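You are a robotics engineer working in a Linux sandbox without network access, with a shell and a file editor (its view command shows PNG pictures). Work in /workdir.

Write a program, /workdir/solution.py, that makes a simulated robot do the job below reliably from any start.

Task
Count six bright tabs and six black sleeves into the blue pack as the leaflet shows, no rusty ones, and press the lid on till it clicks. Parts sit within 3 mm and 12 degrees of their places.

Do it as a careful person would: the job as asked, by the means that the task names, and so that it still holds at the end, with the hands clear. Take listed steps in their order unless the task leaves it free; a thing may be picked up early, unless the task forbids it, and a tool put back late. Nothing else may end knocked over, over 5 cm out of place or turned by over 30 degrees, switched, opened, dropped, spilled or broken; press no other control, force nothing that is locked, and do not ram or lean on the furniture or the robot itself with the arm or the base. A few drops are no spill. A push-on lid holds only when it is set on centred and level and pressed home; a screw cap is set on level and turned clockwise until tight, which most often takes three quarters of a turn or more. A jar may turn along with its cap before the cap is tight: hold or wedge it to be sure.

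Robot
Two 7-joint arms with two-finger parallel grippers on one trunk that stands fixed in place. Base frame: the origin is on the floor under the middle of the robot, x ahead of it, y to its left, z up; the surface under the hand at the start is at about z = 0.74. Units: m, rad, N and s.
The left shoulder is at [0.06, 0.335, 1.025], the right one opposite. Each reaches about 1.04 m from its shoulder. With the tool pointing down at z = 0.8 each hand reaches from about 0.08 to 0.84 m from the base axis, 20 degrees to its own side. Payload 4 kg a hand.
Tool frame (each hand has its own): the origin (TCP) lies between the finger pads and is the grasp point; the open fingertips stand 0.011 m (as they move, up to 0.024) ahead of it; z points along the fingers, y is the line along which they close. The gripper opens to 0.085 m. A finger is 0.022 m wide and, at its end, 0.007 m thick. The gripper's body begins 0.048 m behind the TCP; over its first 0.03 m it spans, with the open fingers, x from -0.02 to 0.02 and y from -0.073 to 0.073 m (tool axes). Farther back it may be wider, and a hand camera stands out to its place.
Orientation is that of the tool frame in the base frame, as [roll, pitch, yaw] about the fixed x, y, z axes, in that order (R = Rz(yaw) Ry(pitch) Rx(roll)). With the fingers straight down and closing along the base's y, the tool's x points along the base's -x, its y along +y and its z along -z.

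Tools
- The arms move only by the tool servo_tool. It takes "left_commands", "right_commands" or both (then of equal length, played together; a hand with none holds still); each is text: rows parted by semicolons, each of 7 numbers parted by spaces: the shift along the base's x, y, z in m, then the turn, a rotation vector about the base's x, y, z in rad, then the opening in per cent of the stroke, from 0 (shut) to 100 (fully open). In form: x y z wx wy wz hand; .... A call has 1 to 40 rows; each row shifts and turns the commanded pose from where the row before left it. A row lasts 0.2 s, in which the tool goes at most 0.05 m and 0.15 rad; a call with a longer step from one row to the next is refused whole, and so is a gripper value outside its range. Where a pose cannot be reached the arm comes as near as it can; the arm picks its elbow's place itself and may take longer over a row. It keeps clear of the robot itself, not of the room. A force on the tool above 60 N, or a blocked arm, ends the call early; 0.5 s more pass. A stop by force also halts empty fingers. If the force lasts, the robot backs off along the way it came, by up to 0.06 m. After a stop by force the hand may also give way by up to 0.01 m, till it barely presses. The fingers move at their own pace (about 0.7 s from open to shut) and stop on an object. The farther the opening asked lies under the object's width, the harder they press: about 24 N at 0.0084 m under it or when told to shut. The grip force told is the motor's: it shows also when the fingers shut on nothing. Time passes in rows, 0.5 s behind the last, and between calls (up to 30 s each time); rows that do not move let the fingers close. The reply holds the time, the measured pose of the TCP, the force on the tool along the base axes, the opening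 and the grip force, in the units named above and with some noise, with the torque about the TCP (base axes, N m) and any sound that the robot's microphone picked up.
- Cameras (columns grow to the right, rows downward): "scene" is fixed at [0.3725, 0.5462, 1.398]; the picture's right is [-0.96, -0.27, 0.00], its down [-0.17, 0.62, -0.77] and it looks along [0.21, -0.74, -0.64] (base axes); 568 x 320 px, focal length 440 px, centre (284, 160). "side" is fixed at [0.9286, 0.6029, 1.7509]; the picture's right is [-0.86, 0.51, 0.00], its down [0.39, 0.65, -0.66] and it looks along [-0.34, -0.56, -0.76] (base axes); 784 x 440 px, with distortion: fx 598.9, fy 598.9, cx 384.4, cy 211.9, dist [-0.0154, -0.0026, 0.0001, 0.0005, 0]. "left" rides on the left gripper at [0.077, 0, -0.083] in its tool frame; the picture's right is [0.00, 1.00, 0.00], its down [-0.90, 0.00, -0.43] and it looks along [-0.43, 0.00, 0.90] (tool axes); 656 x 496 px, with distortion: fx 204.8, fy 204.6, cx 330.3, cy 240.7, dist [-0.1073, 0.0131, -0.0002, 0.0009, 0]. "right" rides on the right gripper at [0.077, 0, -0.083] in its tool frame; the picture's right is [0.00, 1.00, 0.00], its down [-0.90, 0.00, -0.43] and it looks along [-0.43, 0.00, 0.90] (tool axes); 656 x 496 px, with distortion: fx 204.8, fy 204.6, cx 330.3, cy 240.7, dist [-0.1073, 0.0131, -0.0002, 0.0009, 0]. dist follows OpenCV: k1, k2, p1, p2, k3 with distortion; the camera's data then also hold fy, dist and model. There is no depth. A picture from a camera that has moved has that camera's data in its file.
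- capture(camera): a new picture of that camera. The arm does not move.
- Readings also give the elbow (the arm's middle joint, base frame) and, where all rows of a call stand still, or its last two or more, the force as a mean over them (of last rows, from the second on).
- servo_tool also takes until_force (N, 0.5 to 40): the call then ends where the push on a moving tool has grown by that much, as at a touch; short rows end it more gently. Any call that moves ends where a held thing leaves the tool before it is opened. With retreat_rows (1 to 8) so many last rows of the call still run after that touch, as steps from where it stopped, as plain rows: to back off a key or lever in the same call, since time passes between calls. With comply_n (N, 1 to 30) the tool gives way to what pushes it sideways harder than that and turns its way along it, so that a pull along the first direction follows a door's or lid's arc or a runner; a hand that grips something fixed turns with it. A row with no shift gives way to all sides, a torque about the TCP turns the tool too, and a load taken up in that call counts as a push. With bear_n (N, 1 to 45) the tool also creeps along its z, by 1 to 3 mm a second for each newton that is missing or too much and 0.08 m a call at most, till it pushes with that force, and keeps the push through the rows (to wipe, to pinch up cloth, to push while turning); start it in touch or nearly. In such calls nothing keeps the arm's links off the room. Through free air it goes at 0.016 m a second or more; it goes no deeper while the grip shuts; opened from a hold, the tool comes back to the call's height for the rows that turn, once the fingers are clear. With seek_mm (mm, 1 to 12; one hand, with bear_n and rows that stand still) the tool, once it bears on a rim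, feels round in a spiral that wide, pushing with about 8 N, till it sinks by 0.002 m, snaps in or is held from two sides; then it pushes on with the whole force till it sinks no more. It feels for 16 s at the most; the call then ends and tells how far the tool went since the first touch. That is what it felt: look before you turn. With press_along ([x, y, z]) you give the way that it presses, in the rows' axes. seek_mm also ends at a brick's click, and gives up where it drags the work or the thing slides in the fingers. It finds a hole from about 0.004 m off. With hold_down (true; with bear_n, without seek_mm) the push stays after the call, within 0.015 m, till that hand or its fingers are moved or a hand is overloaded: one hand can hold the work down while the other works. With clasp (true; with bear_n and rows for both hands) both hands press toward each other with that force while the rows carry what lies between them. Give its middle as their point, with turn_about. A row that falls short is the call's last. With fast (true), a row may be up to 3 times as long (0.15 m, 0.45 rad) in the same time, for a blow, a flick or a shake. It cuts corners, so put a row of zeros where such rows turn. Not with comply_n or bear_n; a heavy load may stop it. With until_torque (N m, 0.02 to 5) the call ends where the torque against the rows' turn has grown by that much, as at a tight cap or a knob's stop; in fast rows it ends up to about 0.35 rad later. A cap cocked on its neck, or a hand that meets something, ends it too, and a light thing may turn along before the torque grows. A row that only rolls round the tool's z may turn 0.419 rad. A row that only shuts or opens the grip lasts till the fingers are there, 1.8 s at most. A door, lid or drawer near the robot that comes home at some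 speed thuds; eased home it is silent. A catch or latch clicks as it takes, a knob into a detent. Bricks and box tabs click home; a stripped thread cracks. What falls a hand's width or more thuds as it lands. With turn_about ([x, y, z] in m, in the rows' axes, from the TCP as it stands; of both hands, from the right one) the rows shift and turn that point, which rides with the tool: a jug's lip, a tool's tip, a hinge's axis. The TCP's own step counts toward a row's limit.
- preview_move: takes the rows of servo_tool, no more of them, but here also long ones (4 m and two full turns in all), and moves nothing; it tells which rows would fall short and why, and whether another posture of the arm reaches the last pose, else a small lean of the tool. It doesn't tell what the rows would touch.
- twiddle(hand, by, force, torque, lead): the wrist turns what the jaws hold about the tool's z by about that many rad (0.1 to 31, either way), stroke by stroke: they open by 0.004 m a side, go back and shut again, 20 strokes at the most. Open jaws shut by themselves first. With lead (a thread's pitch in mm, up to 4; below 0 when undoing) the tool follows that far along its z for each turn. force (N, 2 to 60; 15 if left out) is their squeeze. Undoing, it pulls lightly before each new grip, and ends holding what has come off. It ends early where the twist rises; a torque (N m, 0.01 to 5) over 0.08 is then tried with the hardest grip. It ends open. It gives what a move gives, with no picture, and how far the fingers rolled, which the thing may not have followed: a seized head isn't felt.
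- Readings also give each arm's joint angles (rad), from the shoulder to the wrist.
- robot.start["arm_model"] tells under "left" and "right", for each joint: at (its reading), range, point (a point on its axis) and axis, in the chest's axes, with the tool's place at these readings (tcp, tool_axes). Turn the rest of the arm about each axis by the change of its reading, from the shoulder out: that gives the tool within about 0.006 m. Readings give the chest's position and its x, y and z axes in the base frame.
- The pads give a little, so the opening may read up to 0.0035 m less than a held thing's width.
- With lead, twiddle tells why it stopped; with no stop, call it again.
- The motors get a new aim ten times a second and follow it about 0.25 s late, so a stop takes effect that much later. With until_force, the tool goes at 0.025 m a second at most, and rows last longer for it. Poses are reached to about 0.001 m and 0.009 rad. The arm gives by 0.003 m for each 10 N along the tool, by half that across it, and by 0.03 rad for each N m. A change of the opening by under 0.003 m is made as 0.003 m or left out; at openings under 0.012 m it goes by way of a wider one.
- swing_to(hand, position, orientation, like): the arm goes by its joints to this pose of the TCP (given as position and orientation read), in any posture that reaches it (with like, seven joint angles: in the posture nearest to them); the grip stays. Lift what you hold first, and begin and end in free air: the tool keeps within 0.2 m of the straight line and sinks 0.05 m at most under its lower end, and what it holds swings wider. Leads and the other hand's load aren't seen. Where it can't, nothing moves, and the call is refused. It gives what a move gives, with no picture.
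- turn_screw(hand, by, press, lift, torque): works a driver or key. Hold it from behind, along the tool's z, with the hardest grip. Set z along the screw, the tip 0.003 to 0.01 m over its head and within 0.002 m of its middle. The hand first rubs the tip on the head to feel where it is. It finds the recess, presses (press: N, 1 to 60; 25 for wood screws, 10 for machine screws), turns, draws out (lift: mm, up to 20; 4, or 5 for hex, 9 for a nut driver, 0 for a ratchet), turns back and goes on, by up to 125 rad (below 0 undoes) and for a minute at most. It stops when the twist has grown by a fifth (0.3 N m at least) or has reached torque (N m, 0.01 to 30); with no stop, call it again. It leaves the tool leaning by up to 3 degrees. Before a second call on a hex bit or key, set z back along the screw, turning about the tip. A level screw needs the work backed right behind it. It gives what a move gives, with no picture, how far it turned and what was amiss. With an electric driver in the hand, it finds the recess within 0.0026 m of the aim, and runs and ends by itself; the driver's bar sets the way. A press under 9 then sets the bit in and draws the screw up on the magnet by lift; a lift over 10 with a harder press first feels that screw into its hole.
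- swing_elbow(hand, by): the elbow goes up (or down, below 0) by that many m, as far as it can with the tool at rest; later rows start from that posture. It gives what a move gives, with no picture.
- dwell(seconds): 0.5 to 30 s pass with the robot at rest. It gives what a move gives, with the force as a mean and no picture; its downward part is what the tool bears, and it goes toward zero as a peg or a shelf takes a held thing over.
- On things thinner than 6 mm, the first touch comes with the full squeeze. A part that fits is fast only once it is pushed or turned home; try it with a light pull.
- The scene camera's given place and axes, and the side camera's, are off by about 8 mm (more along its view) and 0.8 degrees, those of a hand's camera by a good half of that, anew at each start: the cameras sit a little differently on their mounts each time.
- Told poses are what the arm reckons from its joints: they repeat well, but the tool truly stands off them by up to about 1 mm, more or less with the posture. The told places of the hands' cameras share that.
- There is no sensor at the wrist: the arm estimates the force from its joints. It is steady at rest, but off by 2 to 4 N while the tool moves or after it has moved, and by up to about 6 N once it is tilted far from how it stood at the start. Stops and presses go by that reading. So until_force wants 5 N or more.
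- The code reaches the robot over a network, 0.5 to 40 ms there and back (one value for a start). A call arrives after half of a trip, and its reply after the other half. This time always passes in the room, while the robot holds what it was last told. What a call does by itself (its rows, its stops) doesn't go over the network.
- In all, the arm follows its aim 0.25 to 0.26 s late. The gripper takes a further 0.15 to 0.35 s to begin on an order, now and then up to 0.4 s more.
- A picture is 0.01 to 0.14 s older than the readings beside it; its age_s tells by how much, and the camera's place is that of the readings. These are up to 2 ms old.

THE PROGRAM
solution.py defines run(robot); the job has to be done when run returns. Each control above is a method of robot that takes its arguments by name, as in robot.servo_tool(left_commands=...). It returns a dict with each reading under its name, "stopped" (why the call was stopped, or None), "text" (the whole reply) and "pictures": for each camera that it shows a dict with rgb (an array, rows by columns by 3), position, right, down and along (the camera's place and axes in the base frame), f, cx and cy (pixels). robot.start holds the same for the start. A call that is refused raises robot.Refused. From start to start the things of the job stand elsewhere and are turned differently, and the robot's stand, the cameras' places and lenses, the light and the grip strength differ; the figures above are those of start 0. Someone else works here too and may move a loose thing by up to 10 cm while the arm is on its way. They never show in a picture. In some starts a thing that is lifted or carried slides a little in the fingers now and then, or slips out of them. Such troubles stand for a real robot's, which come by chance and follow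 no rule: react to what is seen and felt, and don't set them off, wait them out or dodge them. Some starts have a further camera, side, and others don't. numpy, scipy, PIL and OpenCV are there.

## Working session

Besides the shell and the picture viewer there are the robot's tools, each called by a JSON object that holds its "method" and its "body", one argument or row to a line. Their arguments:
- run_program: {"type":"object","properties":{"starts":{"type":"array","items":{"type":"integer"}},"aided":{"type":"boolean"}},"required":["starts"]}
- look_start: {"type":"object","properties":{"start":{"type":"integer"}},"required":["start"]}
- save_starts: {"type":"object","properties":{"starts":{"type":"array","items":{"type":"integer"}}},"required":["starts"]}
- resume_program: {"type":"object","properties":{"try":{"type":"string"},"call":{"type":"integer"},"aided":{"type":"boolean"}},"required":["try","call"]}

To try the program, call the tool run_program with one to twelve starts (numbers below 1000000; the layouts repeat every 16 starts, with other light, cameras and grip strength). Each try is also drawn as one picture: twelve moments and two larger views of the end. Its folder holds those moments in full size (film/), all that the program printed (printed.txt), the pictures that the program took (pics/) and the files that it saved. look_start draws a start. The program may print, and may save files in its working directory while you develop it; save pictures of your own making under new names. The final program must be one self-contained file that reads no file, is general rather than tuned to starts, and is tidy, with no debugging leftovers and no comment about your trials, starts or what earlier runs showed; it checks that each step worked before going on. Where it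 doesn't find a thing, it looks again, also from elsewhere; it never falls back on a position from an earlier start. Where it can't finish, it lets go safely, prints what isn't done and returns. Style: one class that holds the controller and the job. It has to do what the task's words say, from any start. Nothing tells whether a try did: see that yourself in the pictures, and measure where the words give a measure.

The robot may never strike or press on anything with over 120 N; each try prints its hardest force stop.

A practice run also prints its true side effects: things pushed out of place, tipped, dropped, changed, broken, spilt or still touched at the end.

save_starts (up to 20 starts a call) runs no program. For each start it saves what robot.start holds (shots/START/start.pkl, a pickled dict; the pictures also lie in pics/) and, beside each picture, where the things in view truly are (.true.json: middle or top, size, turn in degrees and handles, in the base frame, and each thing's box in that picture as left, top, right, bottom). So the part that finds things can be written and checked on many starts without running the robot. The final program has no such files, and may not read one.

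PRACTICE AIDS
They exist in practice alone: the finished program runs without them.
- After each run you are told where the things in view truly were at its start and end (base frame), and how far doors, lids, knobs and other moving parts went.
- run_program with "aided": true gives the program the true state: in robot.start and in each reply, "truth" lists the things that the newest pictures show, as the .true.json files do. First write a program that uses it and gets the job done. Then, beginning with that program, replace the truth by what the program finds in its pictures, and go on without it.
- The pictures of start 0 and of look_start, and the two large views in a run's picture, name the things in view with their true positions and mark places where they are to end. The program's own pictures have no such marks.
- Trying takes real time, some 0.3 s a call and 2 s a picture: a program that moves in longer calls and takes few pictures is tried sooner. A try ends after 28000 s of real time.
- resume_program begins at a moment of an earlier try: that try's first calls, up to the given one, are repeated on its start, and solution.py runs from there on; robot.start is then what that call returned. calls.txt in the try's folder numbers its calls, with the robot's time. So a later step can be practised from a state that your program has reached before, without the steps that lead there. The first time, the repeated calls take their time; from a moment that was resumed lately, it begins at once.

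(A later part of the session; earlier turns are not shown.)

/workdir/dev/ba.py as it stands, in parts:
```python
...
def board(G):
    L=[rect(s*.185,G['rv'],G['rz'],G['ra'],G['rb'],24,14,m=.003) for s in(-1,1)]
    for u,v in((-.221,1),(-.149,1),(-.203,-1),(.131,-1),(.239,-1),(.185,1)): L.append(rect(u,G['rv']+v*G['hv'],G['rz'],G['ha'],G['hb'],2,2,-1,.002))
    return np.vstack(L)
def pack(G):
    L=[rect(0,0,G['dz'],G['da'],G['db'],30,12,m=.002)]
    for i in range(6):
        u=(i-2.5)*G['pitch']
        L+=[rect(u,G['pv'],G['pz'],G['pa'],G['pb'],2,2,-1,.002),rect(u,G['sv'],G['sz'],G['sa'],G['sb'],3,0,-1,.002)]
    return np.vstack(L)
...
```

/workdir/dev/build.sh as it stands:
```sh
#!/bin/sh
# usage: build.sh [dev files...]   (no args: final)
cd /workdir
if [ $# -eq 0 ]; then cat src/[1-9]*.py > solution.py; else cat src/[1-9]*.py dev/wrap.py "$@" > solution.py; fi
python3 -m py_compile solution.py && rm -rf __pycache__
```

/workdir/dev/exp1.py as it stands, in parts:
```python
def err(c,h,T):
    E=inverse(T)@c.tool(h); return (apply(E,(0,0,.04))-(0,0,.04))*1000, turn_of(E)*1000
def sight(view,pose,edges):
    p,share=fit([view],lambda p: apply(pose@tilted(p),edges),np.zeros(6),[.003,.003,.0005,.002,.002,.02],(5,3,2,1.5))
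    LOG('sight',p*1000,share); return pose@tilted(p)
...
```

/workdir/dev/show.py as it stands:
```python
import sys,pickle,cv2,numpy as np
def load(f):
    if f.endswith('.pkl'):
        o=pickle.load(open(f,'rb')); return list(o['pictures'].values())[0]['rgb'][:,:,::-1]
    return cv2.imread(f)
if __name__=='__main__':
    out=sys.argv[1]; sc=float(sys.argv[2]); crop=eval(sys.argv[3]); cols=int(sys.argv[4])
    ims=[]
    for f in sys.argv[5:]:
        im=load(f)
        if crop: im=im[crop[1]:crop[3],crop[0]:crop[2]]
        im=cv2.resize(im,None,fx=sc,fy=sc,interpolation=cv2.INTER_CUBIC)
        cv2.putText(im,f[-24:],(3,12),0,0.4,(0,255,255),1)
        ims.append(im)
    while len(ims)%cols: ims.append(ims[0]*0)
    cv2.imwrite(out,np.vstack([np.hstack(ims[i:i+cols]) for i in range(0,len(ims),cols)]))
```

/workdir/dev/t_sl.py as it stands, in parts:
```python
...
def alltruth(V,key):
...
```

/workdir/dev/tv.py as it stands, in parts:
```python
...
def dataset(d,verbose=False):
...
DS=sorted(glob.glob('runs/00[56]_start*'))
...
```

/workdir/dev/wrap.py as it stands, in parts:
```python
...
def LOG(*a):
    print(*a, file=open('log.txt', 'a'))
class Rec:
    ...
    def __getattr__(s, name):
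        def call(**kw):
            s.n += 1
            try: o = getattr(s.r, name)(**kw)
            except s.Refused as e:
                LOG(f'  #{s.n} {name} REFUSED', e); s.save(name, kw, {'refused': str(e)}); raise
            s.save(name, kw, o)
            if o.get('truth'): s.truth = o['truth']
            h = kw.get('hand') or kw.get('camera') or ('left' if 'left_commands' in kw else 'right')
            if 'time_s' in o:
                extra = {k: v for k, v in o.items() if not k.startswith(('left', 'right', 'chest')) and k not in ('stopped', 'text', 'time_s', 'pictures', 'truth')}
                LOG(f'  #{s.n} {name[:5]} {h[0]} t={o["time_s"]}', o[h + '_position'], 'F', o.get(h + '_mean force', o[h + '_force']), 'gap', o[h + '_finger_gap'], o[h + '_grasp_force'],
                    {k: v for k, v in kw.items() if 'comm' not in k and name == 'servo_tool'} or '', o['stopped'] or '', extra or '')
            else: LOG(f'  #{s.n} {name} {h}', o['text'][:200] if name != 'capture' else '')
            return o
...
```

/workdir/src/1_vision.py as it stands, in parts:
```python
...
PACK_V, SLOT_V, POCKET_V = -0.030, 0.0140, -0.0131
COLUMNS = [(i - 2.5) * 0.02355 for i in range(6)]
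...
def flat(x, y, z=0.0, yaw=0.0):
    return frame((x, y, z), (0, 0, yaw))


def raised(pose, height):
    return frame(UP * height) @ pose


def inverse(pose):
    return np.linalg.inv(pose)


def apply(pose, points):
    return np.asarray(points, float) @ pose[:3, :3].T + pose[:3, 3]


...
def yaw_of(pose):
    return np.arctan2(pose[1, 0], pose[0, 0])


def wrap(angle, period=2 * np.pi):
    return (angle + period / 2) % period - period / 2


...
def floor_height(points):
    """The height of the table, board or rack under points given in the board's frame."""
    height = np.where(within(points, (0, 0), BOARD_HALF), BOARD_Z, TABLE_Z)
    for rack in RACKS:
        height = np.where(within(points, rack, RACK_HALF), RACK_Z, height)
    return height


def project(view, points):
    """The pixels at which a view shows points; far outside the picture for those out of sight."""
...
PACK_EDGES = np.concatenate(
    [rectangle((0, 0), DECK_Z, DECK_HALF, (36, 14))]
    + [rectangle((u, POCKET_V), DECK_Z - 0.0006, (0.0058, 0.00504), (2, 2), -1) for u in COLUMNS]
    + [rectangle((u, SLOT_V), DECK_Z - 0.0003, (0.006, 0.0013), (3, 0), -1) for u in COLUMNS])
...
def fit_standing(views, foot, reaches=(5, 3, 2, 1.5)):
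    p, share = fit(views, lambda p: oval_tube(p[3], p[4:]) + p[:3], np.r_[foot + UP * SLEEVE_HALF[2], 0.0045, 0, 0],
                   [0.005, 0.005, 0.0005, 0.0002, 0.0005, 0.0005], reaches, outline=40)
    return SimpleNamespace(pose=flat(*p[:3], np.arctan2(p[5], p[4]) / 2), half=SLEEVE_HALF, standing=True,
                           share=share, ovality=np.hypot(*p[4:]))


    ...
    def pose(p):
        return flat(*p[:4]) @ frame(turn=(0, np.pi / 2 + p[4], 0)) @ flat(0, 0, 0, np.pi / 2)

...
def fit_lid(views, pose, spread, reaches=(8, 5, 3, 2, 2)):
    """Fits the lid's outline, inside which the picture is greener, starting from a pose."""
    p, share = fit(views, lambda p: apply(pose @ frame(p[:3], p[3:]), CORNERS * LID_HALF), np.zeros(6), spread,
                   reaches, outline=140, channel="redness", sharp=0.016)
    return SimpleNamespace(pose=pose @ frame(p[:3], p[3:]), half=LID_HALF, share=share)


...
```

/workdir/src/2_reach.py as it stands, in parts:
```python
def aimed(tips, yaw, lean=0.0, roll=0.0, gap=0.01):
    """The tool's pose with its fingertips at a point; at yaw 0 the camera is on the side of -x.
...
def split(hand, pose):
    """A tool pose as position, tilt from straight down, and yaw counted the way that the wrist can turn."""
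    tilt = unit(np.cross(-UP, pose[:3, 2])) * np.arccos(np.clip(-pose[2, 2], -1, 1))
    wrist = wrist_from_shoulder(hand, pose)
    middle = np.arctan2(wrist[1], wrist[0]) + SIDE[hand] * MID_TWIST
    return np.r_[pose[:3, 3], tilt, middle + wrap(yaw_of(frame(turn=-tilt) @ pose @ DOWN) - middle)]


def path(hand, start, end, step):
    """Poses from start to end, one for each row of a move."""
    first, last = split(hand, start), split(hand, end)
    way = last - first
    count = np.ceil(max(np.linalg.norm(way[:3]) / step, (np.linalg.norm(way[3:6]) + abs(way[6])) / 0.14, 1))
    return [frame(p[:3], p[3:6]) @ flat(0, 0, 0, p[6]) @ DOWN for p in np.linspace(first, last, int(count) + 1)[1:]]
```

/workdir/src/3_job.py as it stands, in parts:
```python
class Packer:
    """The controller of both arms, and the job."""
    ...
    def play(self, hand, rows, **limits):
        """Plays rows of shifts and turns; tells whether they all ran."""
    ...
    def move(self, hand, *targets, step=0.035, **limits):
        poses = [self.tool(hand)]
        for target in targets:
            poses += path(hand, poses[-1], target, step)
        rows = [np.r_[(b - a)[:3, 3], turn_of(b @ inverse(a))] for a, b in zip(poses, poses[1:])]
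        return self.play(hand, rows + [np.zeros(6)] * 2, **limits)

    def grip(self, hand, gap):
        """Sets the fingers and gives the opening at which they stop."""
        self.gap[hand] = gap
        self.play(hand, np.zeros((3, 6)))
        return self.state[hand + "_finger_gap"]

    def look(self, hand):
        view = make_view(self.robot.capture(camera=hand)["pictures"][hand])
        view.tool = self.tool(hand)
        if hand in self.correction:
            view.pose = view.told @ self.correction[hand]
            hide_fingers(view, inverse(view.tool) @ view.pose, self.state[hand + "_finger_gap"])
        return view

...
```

View /workdir/dev/a.png

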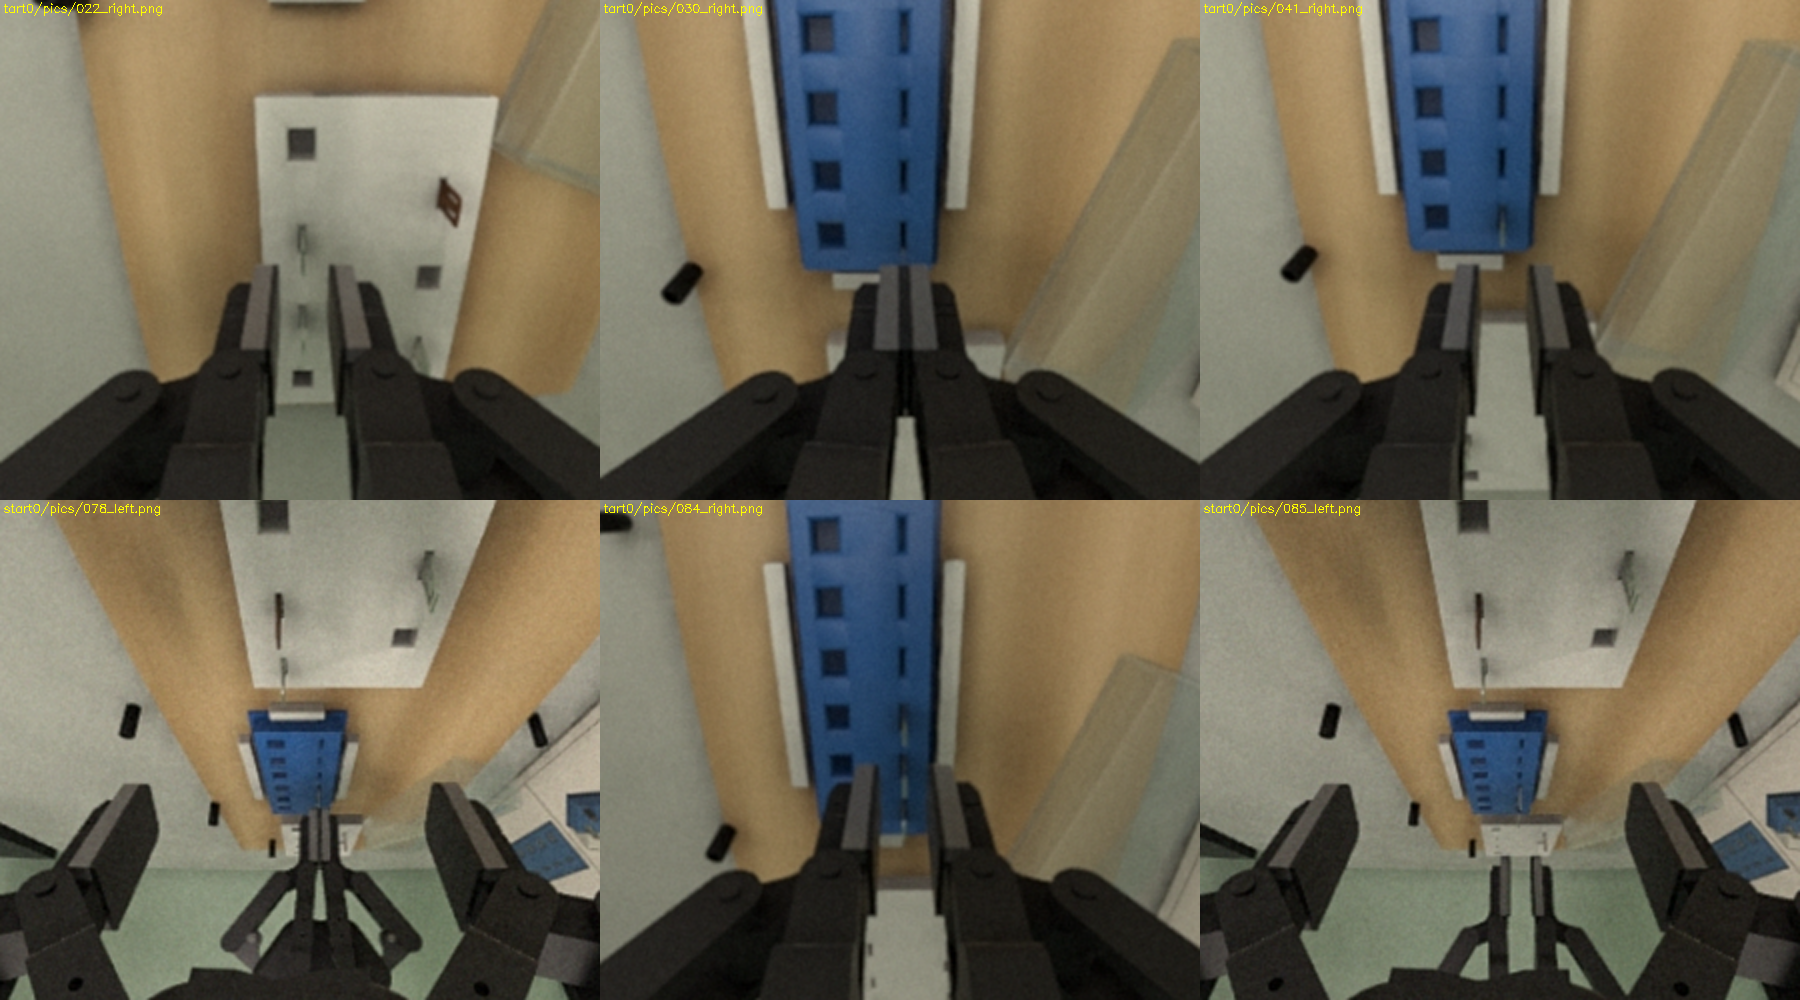

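```bash
cd /workdir && cat > dev/rec.py <<'EOF'
import pickle,cv2
def records(d):
    f=open(d+'/rec.pkl','rb'); out=[]
    while True:
        try: out.append(pickle.load(f))
        except EOFError: return out
def decode(o):
    o=dict(o)
    if o.get('pictures'): o['pictures']={c:{**p,'rgb':cv2.imdecode(p['rgb'],1)} for c,p in o['pictures'].items()}
    return o
EOF
python3 - <<'EOF'
import sys; sys.path.insert(0,'dev')
from rec import *
import numpy as np
from scipy.spatial.transform import Rotation as R
np.set_printoptions(precision=2,suppress=True,linewidth=200)
rs=records('runs/007_start0')
p=None
for i,(n,kw,o) in enumerate(rs):
    if n=='swing_to' and kw['hand']=='right':
        p=np.array(kw['position']); r=R.from_euler('xyz',kw['orientation']); print(o['right_position'],o['right_orientation'])
    if 'right_commands' in kw:
        for row in kw['right_commands'].split(';'):
            v=np.array(row.split(),float); p=p+v[:3]; r=R.from_rotvec(v[3:6])*r
        m=R.from_euler('xyz',o['right_orientation'])
        print(i,p*1000,(np.array(o['right_position'])-p)*1000,o['right_orientation'],(m*r.inv()).as_rotvec()*1000,bool(o['stopped']))
        if i>47: break
EOF
```

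```text
[0.4001, -0.2704, 1.0003] [3.138, 0.0, 1.574]
3 [ 590.22 -279.63  899.8 ] [-0.12  0.03  0.2 ] [-3.141, 0.0, 2.784] [ 0.94 -0.34 -0.03] False
5 [ 720.25 -286.66  899.8 ] [-0.05 -0.14  0.4 ] [-3.141, 0.0, 2.784] [ 0.39 -0.13 -5.26] False
7 [730.66 -86.77 899.61] [-0.76 -0.73  0.59] [3.094, 0.075, 2.942] [ 1.06  1.46 -0.63] False
9 [601.54 -79.38 899.41] [-0.84 -1.12  0.19] [-3.142, 0.002, 2.938] [ 1.01 -0.61 -1.99] False
11 [ 630.01 -110.51  819.81] [-0.51 -0.99  0.39] [-3.142, 0.002, 2.938] [ 1.   -2.65 -3.22] False
13 [ 596.58 -168.99  819.61] [-0.08  0.19  0.49] [-3.138, -0.005, -0.504] [ 0.56 -3.29  3.56] False
16 [ 592.38 -247.29  814.26] [-0.18  0.19  1.14] [3.136, 0.001, 1.508] [ 1.49 -1.59 -1.95] False
18 [ 592.76 -247.32  804.18] [-0.06  0.42  1.12] [-3.138, 0.003, 1.517] [-0.62  2.18  1.6 ] False
19 [ 592.63 -247.56  790.2 ] [-0.23  0.96  1.4 ] [3.136, 0.002, 1.517] [-2.24 -3.3   5.18] False
20 [ 592.63 -247.56  790.2 ] [ 0.17 -0.14  1.3 ] [3.136, 0.002, 1.517] [-2.24 -3.3   5.18] False
21 [ 592.41 -247.    805.02] [-0.11 -0.    0.98] [-3.137, -0.003, 1.508] [ 1.75  1.09 -0.23] False
22 [ 617.66 -140.24  818.87] [-0.36 -0.36  0.83] [3.142, 0.004, 1.518] [-2.23  1.73  4.25] False
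24 [ 618.27 -139.94  811.17] [-0.37 -0.26  1.33] [3.142, 0.004, 1.517] [-5.48  2.21  5.26] False
25 [ 618.28 -140.04  805.66] [-0.38 -0.46  1.24] [3.136, -0.009, 1.51] [ 3.89 -4.07 -0.74] False
26 [ 618.28 -139.85  802.75] [-0.68  0.05  0.85] [3.142, 0.004, 1.519] [ 0.67 -3.57  2.29] False
28 [ 618.58 -140.36  786.14] [-0.88  0.56  6.36] [-3.14, 0.004, 1.519] [-2.53 -1.92  5.3 ] True
29 [ 618.58 -140.36  786.14] [-0.78  0.46  6.36] [3.142, 0.004, 1.519] [-2.59 -3.1   5.3 ] False
30 [ 618.58 -140.36  786.14] [-0.78  0.56  6.36] [3.142, 0.004, 1.519] [-2.59 -3.1   5.3 ] False
31 [ 618.69 -140.88  830.64] [-0.49  0.98  6.26] [-3.136, -0.005, 1.518] [3.43 2.04 7.31] False
34 [ 590.82 -284.02  808.59] [-0.42  0.72  6.51] [3.136, 0.004, 1.51] [-0.94 -3.27  3.81] False
36 [ 591.02 -284.09  798.9 ] [-1.12  0.49  6.1 ] [-3.136, -0.003, 1.51] [3.61 2.1  0.32] False
37 [ 591.72 -283.87  785.32] [-0.52  0.87  5.88] [3.136, 0.004, 1.517] [ 0.47 -3.24  3.85] False
38 [ 591.72 -283.87  785.32] [-0.82  0.97  5.88] [3.138, 0.004, 1.517] [ 0.58 -1.24  3.85] False
39 [ 591.41 -284.35  800.54] [-0.71  1.15  6.86] [3.14, 0.0, 1.511] [ 1.68 -2.86  1.35] False
40 [ 619.62 -117.88  812.99] [-0.62  0.88  6.31] [-3.14, 0.002, 1.512] [-0.21 -1.15 -0.18] False
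42 [ 619.84 -117.36  805.79] [-0.64  0.46  6.21] [3.142, 0.002, 1.52] [-2.05 -0.79  2.78] False
43 [ 619.87 -116.94  800.89] [-0.77  1.14  6.01] [3.142, 0.002, 1.52] [-3.9  -0.43  5.74] False
44 [ 619.99 -117.63  798.09] [-0.19  0.83  6.41] [-3.138, -0.007, 1.511] [ 3.43  2.59 -0.29] False
46 [ 619.42 -117.32  780.69] [ 0.38  0.52 11.31] [-3.141, 0.002, 1.52] [1.57 3.16 2.66] True
47 [ 619.42 -117.32  780.69] [ 0.48  0.52 11.31] [-3.141, 0.002, 1.52] [1.57 3.16 2.66] False
48 [ 619.42 -117.32  780.69] [ 0.48  0.52 11.31] [-3.141, 0.002, 1.52] [1.57 3.16 2.66] False
```

```bash
cd /workdir
sed -i "s/extra = {k: v for k, v in o.items() if not k.startswith(('left', 'right', 'chest'))/extra = {k: v for k, v in o.items() if not k.startswith(('left', 'right', 'chest', 'stopped'))/; s/o\['stopped'\] or '', extra/(o['stopped'] or '').replace('the force on the tool changed by as much as was asked','FORCE').split('; the commanded')[0], extra/" dev/wrap.py
python3 - <<'EOF'
s=open('/workdir/dev/exp1.py').read()
head=s.split('def run(robot)')[0]
open('/workdir/dev/exph.py','w').write(head)
open('/workdir/dev/exp2.py','w').write('''
def near(r,key,p):
    t=min([t for t in r.truth if key in t['name']],key=lambda t:np.linalg.norm(np.array(t['centre'])-p)); LOG('   T',t['centre'],t['yaw'],t['tilt']); return t
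def run(robot):
    r=Rec(robot); c=Packer(r); h='right'
    c.board,c.correction,S,L=_pk.load(open('/workdir/runs/007_start0/state.pkl','rb')); c.pack=c.board@flat(0,PACK_V); c.gap[h]=.02
    for p0,col,offs in (((.56,-.292,.759),5,(20,45,0)),((.524,-.158,.759),4,(70,90,30))):
        p=np.array(p0)
        c.move(h,aimed((p[0],p[1],.81),-1.57)); c.look(h); t=near(r,'sleeve',p)
        for off in offs:
            p=np.array(t['centre']); yaw=-((-np.radians(t['yaw']+off)-.8)%np.pi+.8); LOG('OFF',off,'yaw',np.degrees(yaw))
            c.move(h,aimed((p[0],p[1],.785),yaw)); T=aimed((p[0],p[1],.7625),yaw); c.move(h,T,step=.005,until_force=8)
            c.grip(h,0); c.look(h); near(r,'sleeve',p)
            c.move(h,raised(T,.02),step=.005); c.look(h); near(r,'sleeve',p)
            if off==offs[-1]: break
            c.move(h,T,step=.005,until_force=6); c.grip(h,.02); c.move(h,raised(T,.03),step=.01); c.look(h); t=near(r,'sleeve',p)
        c.move(h,raised(T,.05),c.pack@aimed((COLUMNS[col],POCKET_V,.816),0),c.pack@aimed((COLUMNS[col],POCKET_V,.795),0))
        P=sight(c.look(h),c.pack,PACK_EDGES)
        for z in (.785,.779):
            T=P@aimed((COLUMNS[col],POCKET_V,z),0); c.move(h,T); LOG('err',*err(c,h,T))
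        c.play(h,[[0,0,-.0015,0,0,0]]*11,until_force=6); LOG('err',*err(c,h,T))
        c.grip(h,.014)
        c.move(h,raised(T,.03)); c.look(h); near(r,'sleeve',T[:3,3]); LOG(T[:3,3]*1000)
''')
EOF
sh dev/build.sh dev/exph.py dev/exp2.py
```

```text
(no output)
```

{"method": "resume_program", "body": {
  "try": "007_start0",
  "call": 69,
  "aided": true
}}

```text
start 0: the program ran to its end; ended at 187 s after 72 calls; force stops 0; side effects: none; picture: runs/008_start0/film.png
truly, at the start (base frame, m): bright steel tab middle [0.616, 0.158, 0.764], turned -93.0 degrees; black plastic sleeve middle [0.746, 0.126, 0.759], turned 126.0 degrees; black plastic sleeve middle [0.511, -0.006, 0.75], turned -22.0 degrees; bright steel tab middle [0.663, 0.102, 0.764], turned -93.0 degrees; black plastic sleeve middle [0.579, 0.15, 0.759], turned -87.0 degrees; black plastic sleeve middle [0.761, -0.034, 0.75], turned -63.0 degrees; black plastic sleeve middle [0.56, -0.292, 0.759], turned -106.0 degrees; black plastic sleeve middle [0.524, -0.158, 0.759], turned -37.0 degrees; clear pack lid middle [0.715, -0.154, 0.765], turned -112.0 degrees; rusty reject tab middle [0.612, 0.087, 0.764], turned -93.0 degrees; blue pack middle [0.607, -0.08, 0.755], turned -93.0 degrees; counting work board middle [0.637, -0.082, 0.75], turned -93.0 degrees
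truly, at the end (base frame, m): bright steel tab middle [0.616, 0.158, 0.764], turned -93.0 degrees; black plastic sleeve middle [0.746, 0.126, 0.759], turned 126.0 degrees; bright steel tab middle [0.61, 0.051, 0.764], turned -93.0 degrees; black plastic sleeve middle [0.511, -0.006, 0.75], turned -22.0 degrees; bright steel tab middle [0.663, 0.102, 0.764], turned -93.0 degrees; black plastic sleeve middle [0.579, 0.15, 0.759], turned -87.0 degrees; black plastic sleeve middle [0.761, -0.034, 0.75], turned -63.0 degrees; bright steel tab middle [0.618, -0.139, 0.765], turned -93.0 degrees; bright steel tab middle [0.62, -0.117, 0.765], turned -93.0 degrees; black plastic sleeve middle [0.592, -0.138, 0.762], turned -93.0 degrees; black plastic sleeve middle [0.593, -0.115, 0.762], turned 55.0 degrees; bright steel tab middle [0.621, -0.092, 0.765], turned -93.0 degrees; clear pack lid middle [0.715, -0.154, 0.765], turned -112.0 degrees; rusty reject tab middle [0.612, 0.087, 0.764], turned -93.0 degrees; blue pack middle [0.607, -0.08, 0.755], turned -93.0 degrees; counting work board middle [0.637, -0.082, 0.75], turned -93.0 degrees
```

```bash
cd /workdir && grep -v capture runs/008_start0/log.txt | grep -v "gap 0.020" | cut -c1-170; ls runs/008_start0/pics/*.png | tail -3 | tr '\n' ' '
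```

```text
  #1 servo r t=100.9 [0.56, -0.2919, 0.8336] F [-0.38, -1.37, 1.41] gap 0.0199 0.1   
   T [0.56, -0.292, 0.759] -106.0 0
OFF 20 yaw -86.0
  #3 servo r t=102.1 [0.5598, -0.292, 0.8102] F [0.09, -0.62, 0.21] gap 0.0199 0.0   
  #4 servo r t=104.0 [0.5599, -0.2921, 0.787] F [0.65, -2.18, -0.49] gap 0.0199 0.0 {'until_force': 8}  
  #5 servo r t=105.5 [0.5602, -0.2922, 0.7872] F [0.44, -2.41, 0.08] gap 0.0091 24.0   
   T [0.56, -0.292, 0.76] -105.0 0
  #7 servo r t=107.5 [0.5605, -0.292, 0.807] F [-0.52, -2.05, -0.58] gap 0.0091 23.7   
   T [0.561, -0.292, 0.779] -105.0 0
  #9 servo r t=109.2 [0.5598, -0.2921, 0.7873] F [-1.11, -0.88, 1.61] gap 0.0091 23.7 {'until_force': 6}  
  #10 servo r t=110.7 [0.5599, -0.2921, 0.7874] F [-1.31, -0.91, 1.58] gap 0.0199 0.2   
  #11 servo r t=112.2 [0.56, -0.2921, 0.8176] F [-1.47, -0.93, -0.21] gap 0.0199 0.1   
   T [0.56, -0.292, 0.759] -104.0 0
OFF 45 yaw -59.00000000000001
  #13 servo r t=114.0 [0.5598, -0.2919, 0.8102] F [-1.2, -1.41, 0.68] gap 0.0199 0.2   
  #14 servo r t=115.9 [0.56, -0.2922, 0.7867] F [-1.62, -1.67, 0.58] gap 0.0199 0.1 {'until_force': 8}  
  #15 servo r t=117.4 [0.5601, -0.2922, 0.7868] F [-1.51, -1.54, 0.89] gap 0.0091 23.8   
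   T [0.561, -0.293, 0.76] -92.0 2
  #17 servo r t=119.3 [0.5598, -0.2923, 0.8071] F [-0.93, -2.2, -0.26] gap 0.0091 24.7   
   T [0.56, -0.293, 0.78] -92.0 2
  #19 servo r t=121.1 [0.5603, -0.2921, 0.7874] F [-0.49, -2.13, 1.45] gap 0.0091 24.3 {'until_force': 6}  
  #20 servo r t=122.6 [0.5604, -0.2921, 0.7874] F [-0.43, -2.13, 1.77] gap 0.0199 0.0   
  #21 servo r t=124.1 [0.5603, -0.2919, 0.8177] F [-1.43, -1.68, -0.76] gap 0.0199 0.0   
   T [0.561, -0.293, 0.759] -95.0 0
OFF 0 yaw -95.0
  #23 servo r t=126.1 [0.5604, -0.2933, 0.8096] F [-0.42, -0.63, 1.98] gap 0.0199 0.0   
  #24 servo r t=128.0 [0.5607, -0.2929, 0.787] F [-2.48, -1.77, 0.79] gap 0.0199 0.0 {'until_force': 8}  
  #25 servo r t=129.5 [0.5607, -0.2929, 0.7871] F [-2.53, -1.91, 0.91] gap 0.008 23.7   
   T [0.561, -0.293, 0.76] -95.0 1
  #27 servo r t=131.4 [0.5615, -0.2927, 0.8074] F [-1.06, -2.32, 0.55] gap 0.008 24.0   
   T [0.561, -0.293, 0.779] -95.0 1
  #29 servo r t=133.8 [0.5906, -0.1381, 0.8192] F [-0.77, -0.84, -1.55] gap 0.008 24.1   
sight [-0.3   1.1   0.07  0.23 -0.09  6.41] 0.599046127576577
  #31 servo r t=135.0 [0.5918, -0.1391, 0.81] F [-0.36, -0.47, -0.26] gap 0.008 23.9   
err [-0.39 -0.18 -0.08] [ 0.83  4.09 -4.07]
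  #32 servo r t=136.1 [0.5919, -0.1384, 0.8046] F [-0.29, -1.98, -0.7] gap 0.008 24.1   
err [ 0.32 -0.12 -0.68] [ 0.83  4.09 -4.07]
  #33 servo r t=139.1 [0.5924, -0.1381, 0.7901] F [-2.3, -2.6, 0.9] gap 0.008 24.1 {'until_force': 6} stopped in row 11 (right hand): FORCE 
err [ 0.64  0.36 13.82] [ 0.83  4.09 -4.07]
  #34 servo r t=140.6 [0.5924, -0.1381, 0.7901] F [-2.09, -2.57, 0.4] gap 0.0144 0.0   
  #35 servo r t=141.9 [0.5913, -0.1386, 0.8343] F [-0.73, -2.59, 0.15] gap 0.0144 0.0   
   T [0.592, -0.138, 0.762] -93.0 0
[ 591.98 -138.56  803.92]
  #37 servo r t=143.5 [0.5241, -0.1588, 0.8342] F [0.15, -1.3, -0.05] gap 0.0144 0.0   
   T [0.524, -0.158, 0.759] -36.0 0
OFF 70 yaw -145.99999999999997
  #39 servo r t=146.0 [0.5248, -0.1572, 0.8107] F [-0.63, -0.96, 1.56] gap 0.0144 0.0   
  #40 servo r t=147.9 [0.5235, -0.1582, 0.787] F [-1.94, -1.37, -0.37] gap 0.0144 0.1 {'until_force': 8}  
  #41 servo r t=149.4 [0.5236, -0.1582, 0.7872] F [-1.93, -1.29, -0.28] gap 0.0104 23.8   
   T [0.524, -0.158, 0.76] -36.0 0
  #43 servo r t=151.4 [0.524, -0.1581, 0.8066] F [-0.9, -1.89, -0.59] gap 0.0104 24.1   
   T [0.525, -0.158, 0.779] -36.0 0
  #45 servo r t=153.1 [0.5237, -0.1583, 0.7881] F [0.42, 0.15, 0.79] gap 0.0104 23.7 {'until_force': 6}  
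  #46 servo r t=154.6 [0.5238, -0.1583, 0.7882] F [0.36, 0.08, 0.87] gap 0.0199 0.0   
  #47 servo r t=156.1 [0.5244, -0.1578, 0.8172] F [-1.23, -1.39, -0.32] gap 0.0199 0.0   
   T [0.525, -0.158, 0.759] -36.0 0
OFF 90 yaw -126.0
  #49 servo r t=157.7 [0.5247, -0.1585, 0.8098] F [-1.05, -1.21, -0.7] gap 0.0199 0.0   
  #50 servo r t=159.6 [0.5254, -0.1584, 0.7872] F [-0.08, -0.49, 0.44] gap 0.0199 0.1 {'until_force': 8}  
  #51 servo r t=161.3 [0.5254, -0.1583, 0.7873] F [-0.15, -0.45, 0.65] gap 0.0097 23.3   
   T [0.525, -0.158, 0.76] -36.0 1
  #53 servo r t=163.2 [0.5251, -0.1574, 0.8073] F [-1.1, -0.91, -1.74] gap 0.0097 23.2   
   T [0.525, -0.157, 0.779] -36.0 1
  #55 servo r t=164.9 [0.5246, -0.158, 0.7873] F [-1.67, -0.72, 0.67] gap 0.0097 23.8 {'until_force': 6}  
  #56 servo r t=166.5 [0.5246, -0.1579, 0.7873] F [-1.1, -1.47, 0.02] gap 0.0199 0.1   
  #57 servo r t=168.2 [0.5258, -0.1578, 0.817] F [-0.66, -0.01, -0.29] gap 0.0199 0.2   
   T [0.525, -0.158, 0.759] -35.0 0
OFF 30 yaw -185.0
  #59 servo r t=170.7 [0.5247, -0.1582, 0.8097] F [-0.18, -0.99, -0.5] gap 0.0199 0.0   
  #60 servo r t=172.6 [0.525, -0.1575, 0.7871] F [-1.79, -0.9, -0.51] gap 0.0199 0.0 {'until_force': 8}  
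  #61 servo r t=174.1 [0.525, -0.1575, 0.7873] F [-1.67, -0.78, -0.08] gap 0.0091 23.4   
   T [0.525, -0.158, 0.76] -36.0 0
  #63 servo r t=176.1 [0.5254, -0.1582, 0.8075] F [-0.93, 0.01, 0.23] gap 0.0091 23.7   
   T [0.525, -0.158, 0.78] -36.0 0
  #65 servo r t=179.8 [0.5921, -0.1147, 0.8202] F [-1.49, -1.48, -0.86] gap 0.0091 23.8   
sight [-0.13  0.78  0.87  0.26 -0.32  5.14] 0.6602605932060904
  #67 servo r t=181.0 [0.5927, -0.1157, 0.8105] F [-1.04, -1.5, 0.76] gap 0.0091 23.7   
err [-0.33 -0.02  0.23] [-1.33  5.33 -3.34]
  #68 servo r t=182.1 [0.593, -0.1147, 0.8049] F [-0.04, -2.08, -0.03] gap 0.0091 23.8   
err [ 0.36  0.27 -0.17] [-2.34 -2.67 -3.35]
  #69 servo r t=184.8 [0.5927, -0.1146, 0.7903] F [-2.6, -1.5, 3.6] gap 0.0091 23.6 {'until_force': 6}  
err [ 0.45  0.04 14.43] [-4.34 -2.67 -3.35]
  #70 servo r t=186.1 [0.5926, -0.1144, 0.7886] F [-1.68, -1.07, 0.92] gap 0.0137 0.2   
  #71 servo r t=187.4 [0.5927, -0.1158, 0.8341] F [-0.65, -1.17, 0.77] gap 0.0141 0.1   
   T [0.593, -0.115, 0.762] 55.0 0
[ 592.8  -115.16  804.73]
runs/008_start0/pics/160_right.png runs/008_start0/pics/162_right.png runs/008_start0/pics/169_right.png 
```

```bash
cd /workdir
cat > dev/t3.py <<'EOF'
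exec(open('dev/t_sl.py').read().split("if __name__=='__main__':\n  for")[0])
E={k:[] for k in 'a b ab'.split()}; ims=[]
for d in DS:
    V,board=dataset(d); T=alltruth(V,'sleeve'); out=d[-2:]
    for i in range(6):
        a=V.get(f'sl_{i}_a'); b=V.get(f'sl_{i}_b')
        if a is None: continue
        t=min(T,key=lambda t:np.linalg.norm((apply(a.tool,(.05,0,.06))-t['centre'])[:2]))
        if t['tilt']>20: continue
        foot=np.array(t['centre']); foot[2]=floor_height(apply(inverse(board),foot))
        out+=' |'
        for k,vs in (('a',[a]),('b',[b]),('ab',[a,b])):
            if None in vs: continue
            s=fit_standing(vs,foot); e=np.degrees(wrap(yaw_of(s.pose)-np.radians(t['yaw']),np.pi)); E[k].append(e); out+=f' {e:.0f}'
            if k=='a': out+=f'({s.ovality*1000:.2f})'
        px=project(a,np.array(t['centre']))
        ims.append(cv2.resize(cv2.getRectSubPix(a.rgb,(36,36),tuple(px)),None,fx=4,fy=4,interpolation=cv2.INTER_CUBIC)[:,:,::-1])
    print(out)
for k,e in E.items(): print(k,len(e),np.std(e),np.abs(e).max())
ims=ims[:72]
while len(ims)%12: ims.append(ims[0]*0)
cv2.imwrite('dev/a.png',(255*(np.vstack([np.hstack(ims[i:i+12]) for i in range(0,len(ims),12)])/255.)**.6).astype(np.uint8))
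EOF
python3 dev/t3.py
```

```text
t0 | -7(0.43) | 4(0.30) -4 1 | -1(0.43) 4 -0 | -8(0.43) -1 -8 | -2(0.46) -4 -4 | 11(0.13) 1 -4
11 | 15(0.36) 7 14 | 13(0.38) 2 12 | -3(0.56) 4 1 | -3(0.44) 5 -3 | -6(0.48) -10 -6
t9 | -1(0.43) 6 4 | 3(0.33) 7 8 | -4(0.32) -2 -8 | 5(0.47) 9 9 | -6(0.44) 9 -0
17 | -2(0.43) -3 -3 | -16(0.70) 5 -13 | -6(0.42) 2 -8 | 10(0.45) | 2(0.41) 5 2 | 9(0.45) -1 11
18 | -2(0.46) 4 4 | 27(0.58) -6 15 | 8(0.39) -3 9 | -9(0.72) 9 -0 | -8(0.39) 0 -6 | 7(0.43)
19 | -5(0.40) | -0(0.25) 3 5 | -3(0.45) -1 -6 | 22(0.57) -5 22 | -2(0.46) -8 -0 | 3(0.29) -2 4
20 | -1(0.32) -0 -2 | -2(0.41) 0 12 | -2(0.39) 6 -2 | 5(0.40) 6 8 | 4(0.36) 2 2
21 | 6(0.39) -7 7 | 7(0.76) 7 3 | -5(0.50) | -3(0.34) -1 -2 | -0(0.47) 3 0 | 5(0.35) 3 8
23 | -5(0.32) -0 -10 | -3(0.44) -8 -5 | -8(0.42) -5 -8 | 60(0.37) 10 -1 | 10(0.48) 2 16
24 | 2(0.36) -2 4 | 6(0.46) 3 12 | 44(0.10) 89 69 | -1(0.44) 10 4 | -11(0.38) -6 -11 | 4(0.46) 2 5
26 | -4(0.39) -4 -10 | 8(0.40) 5 13 | -11(0.44) 2 -15 | 2(0.32) 9 -2 | -4(0.46) 6 -1 | -3(0.48) 4 6
28 | -9(0.34) 2 -14 | -2(0.46) 17 0 | 8(0.32) -2 -61 | -1(0.49) -1 11
29 | -2(0.44) | 9(0.43) 0 9 | 0(0.45) -5 -12 | 2(0.34) -3 2 | -3(0.40) 3 -3 | -7(0.35) 5 -6
30 | 4(0.44) 4 5 | -4(0.51) 4 -4 | 4(0.45) -0 19 | -6(0.31) -1 -3 | 4(0.36) | 2(0.26) 6 -0
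31 | -5(0.46) 5 -7 | -8(0.35) 2 -9 | -6(0.43) -5 -6 | 4(0.27) 3 5 | -5(0.37)
a 83 10.727422649383282 60.218094125718004
b 75 11.149154994833275 88.656816005011
ab 75 13.322079176413737 69.10170111484818
```

View /workdir/dev/a.png

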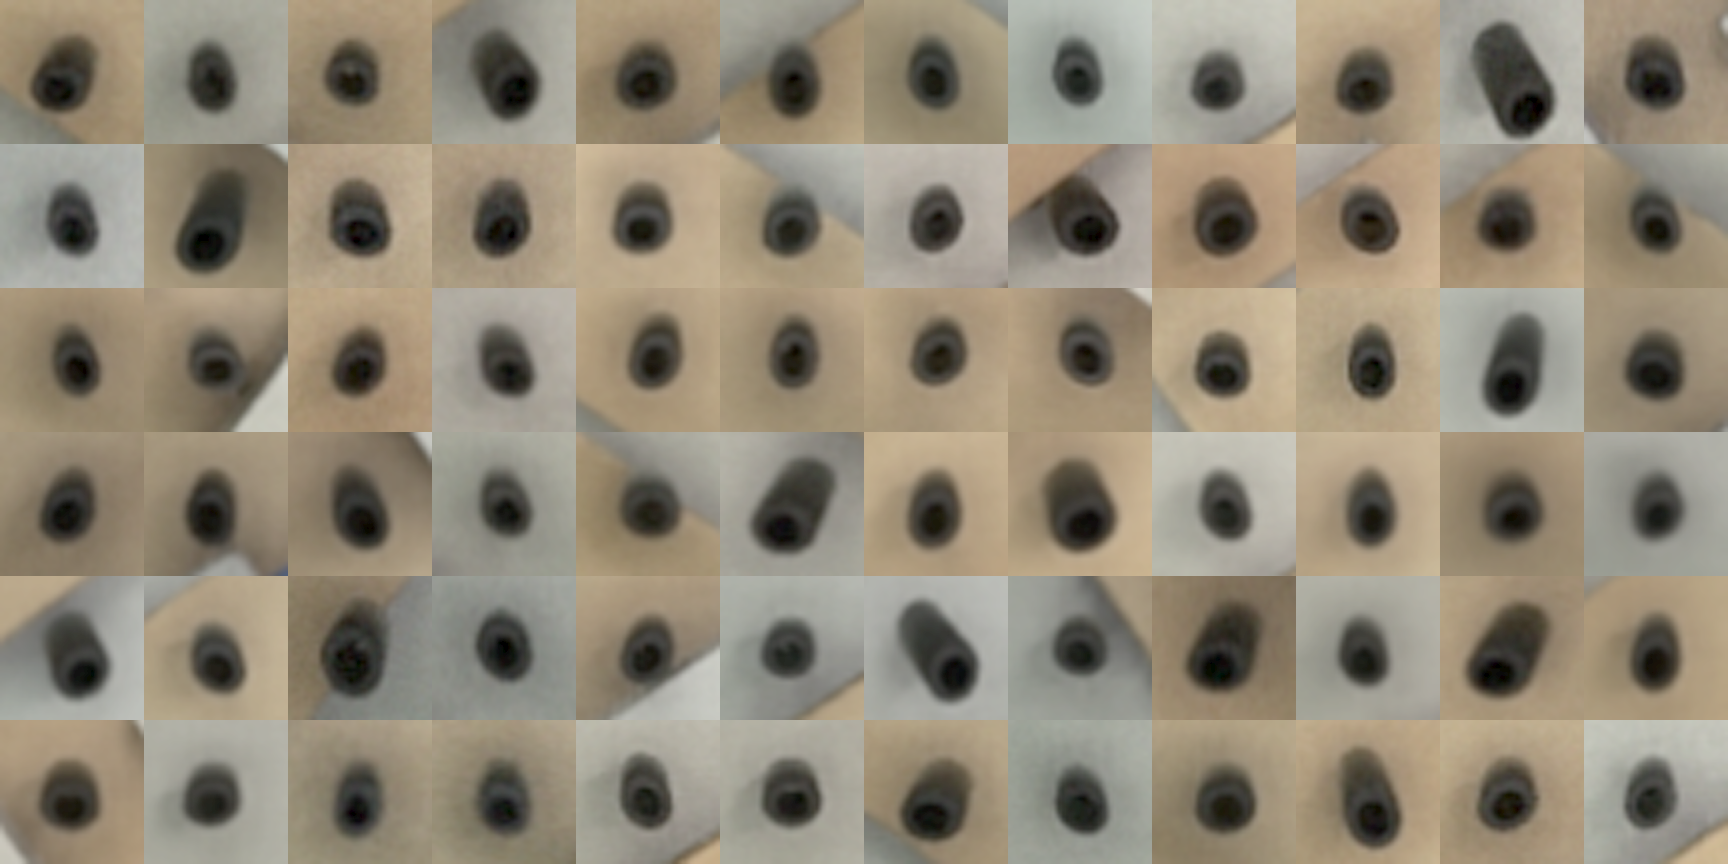

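```bash
cd /workdir && tail -1 runs/008_start0/calls.txt; python3 - <<'EOF'
s=open('/workdir/dev/exp2.py').read()
open('/workdir/dev/exph.py','a').write(s.split('def run(robot)')[0])
open('/workdir/dev/exp3.py','w').write('''
def run(robot):
    r=Rec(robot); c=Packer(r); h='right'
    c.board,c.correction,S,L=_pk.load(open('/workdir/runs/007_start0/state.pkl','rb')); c.pack=c.board@flat(0,PACK_V); c.gap[h]=.085
    p=L.pose[:3,3]; yaw=-((-yaw_of(L.pose)-.8)%np.pi+.8)
    c.move(h,aimed((p[0],p[1],.82),yaw,gap=.057)); v1=c.look(h)
    c.move(h,aimed((p[0],p[1],.79),yaw,gap=.057)); v2=c.look(h); near(r,'lid',p)
    L=fit_lid([v1,v2],L.pose,[.003,.003,.0005,.003,.003,.03]); p=L.pose[:3,3]; yaw=-((-yaw_of(L.pose)-.8)%np.pi+.8); LOG(p*1000,np.degrees(yaw),L.share)
    T=aimed((p[0],p[1],.764),yaw,gap=.057); c.move(h,T,step=.005,until_force=8)
    c.grip(h,.053); c.look(h); near(r,'lid',p)
    c.move(h,raised(T,.02),step=.005); c.look(h); near(r,'lid',p)
    c.move(h,raised(T,.06),c.pack@aimed((0,0,.824),0,gap=.057),c.pack@aimed((0,0,.80),0,gap=.057))
    P=sight(c.look(h),c.pack,PACK_EDGES); near(r,'lid',p); near(r,'blue',p)
    for z in (.79,.782):
        T=P@aimed((0,0,z),0,gap=.057); c.move(h,T); LOG('err',*err(c,h,T))
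    c.look(h); c.look('left')
    c.play(h,[[0,0,-.001,0,0,0]]*20,until_force=6); LOG('err',*err(c,h,T)); c.look(h); near(r,'lid',p)
    c.grip(h,.085); c.look(h); near(r,'lid',p)
    c.move(h,raised(T,.02)); c.grip(h,0.0); c.look(h); near(r,'lid',p); c.look('left')
    c.play(h,[[0,0,-.001,0,0,0]]*25,until_force=6)
    for F in (10,20,30,45):
        c.play(h,np.zeros((8,6)),bear_n=F); LOG(c.state['text'][-300:] if 'click' in c.state['text'] else ''); c.look(h); near(r,'lid',p)
    c.move(h,raised(T,.04)); c.grip(h,.085); c.look(h); near(r,'lid',p); c.look('left')
''')
EOF
sh dev/build.sh dev/exph.py dev/exp3.py
```

```text
141 187.4 s capture
```

{"method": "resume_program", "body": {
  "try": "008_start0",
  "call": 141,
  "aided": true
}}

```text
start 0: the program ran to its end; ended at 226 s after 36 calls; force stops 0; side effects: none; picture: runs/009_start0/film.png
truly, at the start (base frame, m): bright steel tab middle [0.616, 0.158, 0.764], turned -93.0 degrees; black plastic sleeve middle [0.746, 0.126, 0.759], turned 126.0 degrees; black plastic sleeve middle [0.511, -0.006, 0.75], turned -22.0 degrees; bright steel tab middle [0.663, 0.102, 0.764], turned -93.0 degrees; black plastic sleeve middle [0.579, 0.15, 0.759], turned -87.0 degrees; black plastic sleeve middle [0.761, -0.034, 0.75], turned -63.0 degrees; black plastic sleeve middle [0.56, -0.292, 0.759], turned -106.0 degrees; black plastic sleeve middle [0.524, -0.158, 0.759], turned -37.0 degrees; clear pack lid middle [0.715, -0.154, 0.765], turned -112.0 degrees; rusty reject tab middle [0.612, 0.087, 0.764], turned -93.0 degrees; blue pack middle [0.607, -0.08, 0.755], turned -93.0 degrees; counting work board middle [0.637, -0.082, 0.75], turned -93.0 degrees
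truly, at the end (base frame, m): bright steel tab middle [0.616, 0.158, 0.764], turned -93.0 degrees; black plastic sleeve middle [0.746, 0.126, 0.759], turned 126.0 degrees; bright steel tab middle [0.61, 0.051, 0.764], turned -93.0 degrees; black plastic sleeve middle [0.511, -0.006, 0.75], turned -22.0 degrees; bright steel tab middle [0.663, 0.102, 0.764], turned -93.0 degrees; black plastic sleeve middle [0.579, 0.15, 0.759], turned -87.0 degrees; black plastic sleeve middle [0.761, -0.034, 0.75], turned -63.0 degrees; bright steel tab middle [0.619, -0.138, 0.765], turned -93.0 degrees; bright steel tab middle [0.621, -0.116, 0.765], turned -93.0 degrees; black plastic sleeve middle [0.592, -0.137, 0.762], turned -93.0 degrees; black plastic sleeve middle [0.593, -0.114, 0.762], turned 55.0 degrees; bright steel tab middle [0.622, -0.091, 0.765], turned -93.0 degrees; clear pack lid middle [0.608, -0.08, 0.768], turned -93.0 degrees; blue pack middle [0.608, -0.08, 0.755], turned -93.0 degrees; counting work board middle [0.637, -0.082, 0.75], turned -93.0 degrees; rusty reject tab middle [0.612, 0.087, 0.764], turned -93.0 degrees
```

```bash
cd /workdir && grep -v capture runs/009_start0/log.txt | cut -c1-250; ls runs/009_start0/pics/*.png | tail -18 | xargs -n1 basename | tr '\n' ' '
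```

```text
  #1 servo r t=189.2 [0.715, -0.1541, 0.8398] F [-0.96, -2.32, 1.06] gap 0.0851 0.1   
  #3 servo r t=190.3 [0.7155, -0.1551, 0.8097] F [-0.87, -1.1, -1.12] gap 0.0851 0.0   
   T [0.715, -0.154, 0.765] -112.0 0
[ 714.51 -154.85  763.17] -111.56803904531488 0.8378561650834433
  #5 servo r t=192.5 [0.7141, -0.1544, 0.7831] F [-1.86, -0.15, 0.24] gap 0.0851 0.0 {'until_force': 8}  
  #6 servo r t=194.2 [0.7138, -0.1545, 0.7836] F [-1.05, -0.4, -0.02] gap 0.056 5.0   
   T [0.714, -0.154, 0.765] -111.0 0
  #8 servo r t=196.2 [0.714, -0.1553, 0.8037] F [0.17, -0.76, -1.2] gap 0.056 5.0   
   T [0.714, -0.155, 0.785] -111.0 0
  #10 servo r t=198.5 [0.6071, -0.0812, 0.8196] F [-0.54, -1.34, -0.53] gap 0.056 5.2   
sight [ 0.52  0.22  0.06  0.02 -0.    0.65] 0.2344035623989401
   T [0.607, -0.081, 0.801] -93.0 0
   T [0.607, -0.08, 0.755] -93.0 0
  #12 servo r t=199.7 [0.6074, -0.0811, 0.8099] F [-1.18, -0.9, -0.91] gap 0.0572 7.3   
err [-0.05  0.36 -0.09] [-2.58 -3.99 -2.83]
  #13 servo r t=200.8 [0.6074, -0.0812, 0.8021] F [-1.95, -0.95, 0.2] gap 0.0572 7.8   
err [ 0.21  0.12 -0.29] [ 3.62  5.   -2.83]
  #16 servo r t=205.2 [0.6073, -0.0808, 0.7877] F [-0.4, -1.2, 2.2] gap 0.0572 8.8 {'until_force': 6} stopped in row 19 (right hand): FORCE 
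err [ 0.61  0.08 14.11] [ 1.62  5.   -2.83]
   T [0.607, -0.08, 0.769] -92.0 0
  #18 servo r t=206.9 [0.6073, -0.0808, 0.7877] F [-0.35, -1.14, 1.84] gap 0.0851 0.0   
   T [0.607, -0.08, 0.769] -92.0 0
  #20 servo r t=208.1 [0.6071, -0.0812, 0.8215] F [-0.47, -1.55, 0.19] gap 0.0851 0.0   
  #21 servo r t=210.4 [0.6071, -0.0812, 0.8215] F [-0.52, -1.96, 0.7] gap 0.0 12.8   
   T [0.607, -0.08, 0.769] -92.0 0
  #24 servo r t=214.6 [0.6075, -0.0812, 0.8093] F [-1.8, -1.7, 0.1] gap 0.0 13.3 {'until_force': 6} stopped in row 18 (right hand): FORCE 
  #25 servo r t=216.7 [0.6077, -0.0811, 0.8089] F [-3.01, -2.64, 8.72] gap 0.0 14.0 {'bear_n': 10}  

   T [0.608, -0.08, 0.769] -92.0 0
  #27 servo r t=218.8 [0.6078, -0.0811, 0.8078] F [-6.4, -4.33, 18.4] gap 0.0 13.9 {'bear_n': 20}  {'heard': 'snap'}

   T [0.608, -0.08, 0.768] -93.0 0
  #29 servo r t=220.9 [0.608, -0.0808, 0.8077] F [-10.28, -6.09, 28.83] gap 0.0 14.0 {'bear_n': 30}  

   T [0.608, -0.08, 0.768] -93.0 0
  #31 servo r t=223.1 [0.6083, -0.0805, 0.8073] F [-15.85, -7.91, 43.1] gap 0.0 14.2 {'bear_n': 45}  

   T [0.608, -0.079, 0.768] -93.0 0
  #33 servo r t=224.3 [0.6057, -0.0823, 0.8114] F [-0.07, -0.89, -1.13] gap 0.0 13.0   
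  #34 servo r t=226.4 [0.6058, -0.0823, 0.8114] F [-0.05, -0.7, -1.16] gap 0.0851 0.1   
   T [0.608, -0.08, 0.768] -93.0 0
171_right.png 173_right.png 175_right.png 178_right.png 181_right.png 183_right.png 186_right.png 187_left.png 189_right.png 192_right.png 195_right.png 196_left.png 199_right.png 202_right.png 204_right.png 206_right.png 209_right.png 210_left.png 
```

```bash
cd /workdir && P=runs/009_start0/pics; python3 dev/show.py dev/a.png 1.3 "(130,0,530,420)" 4 $P/171_right.png $P/173_right.png $P/178_right.png $P/181_right.png $P/186_right.png $P/192_right.png $P/209_right.png $P/210_left.png
```

```text
(no output)
```

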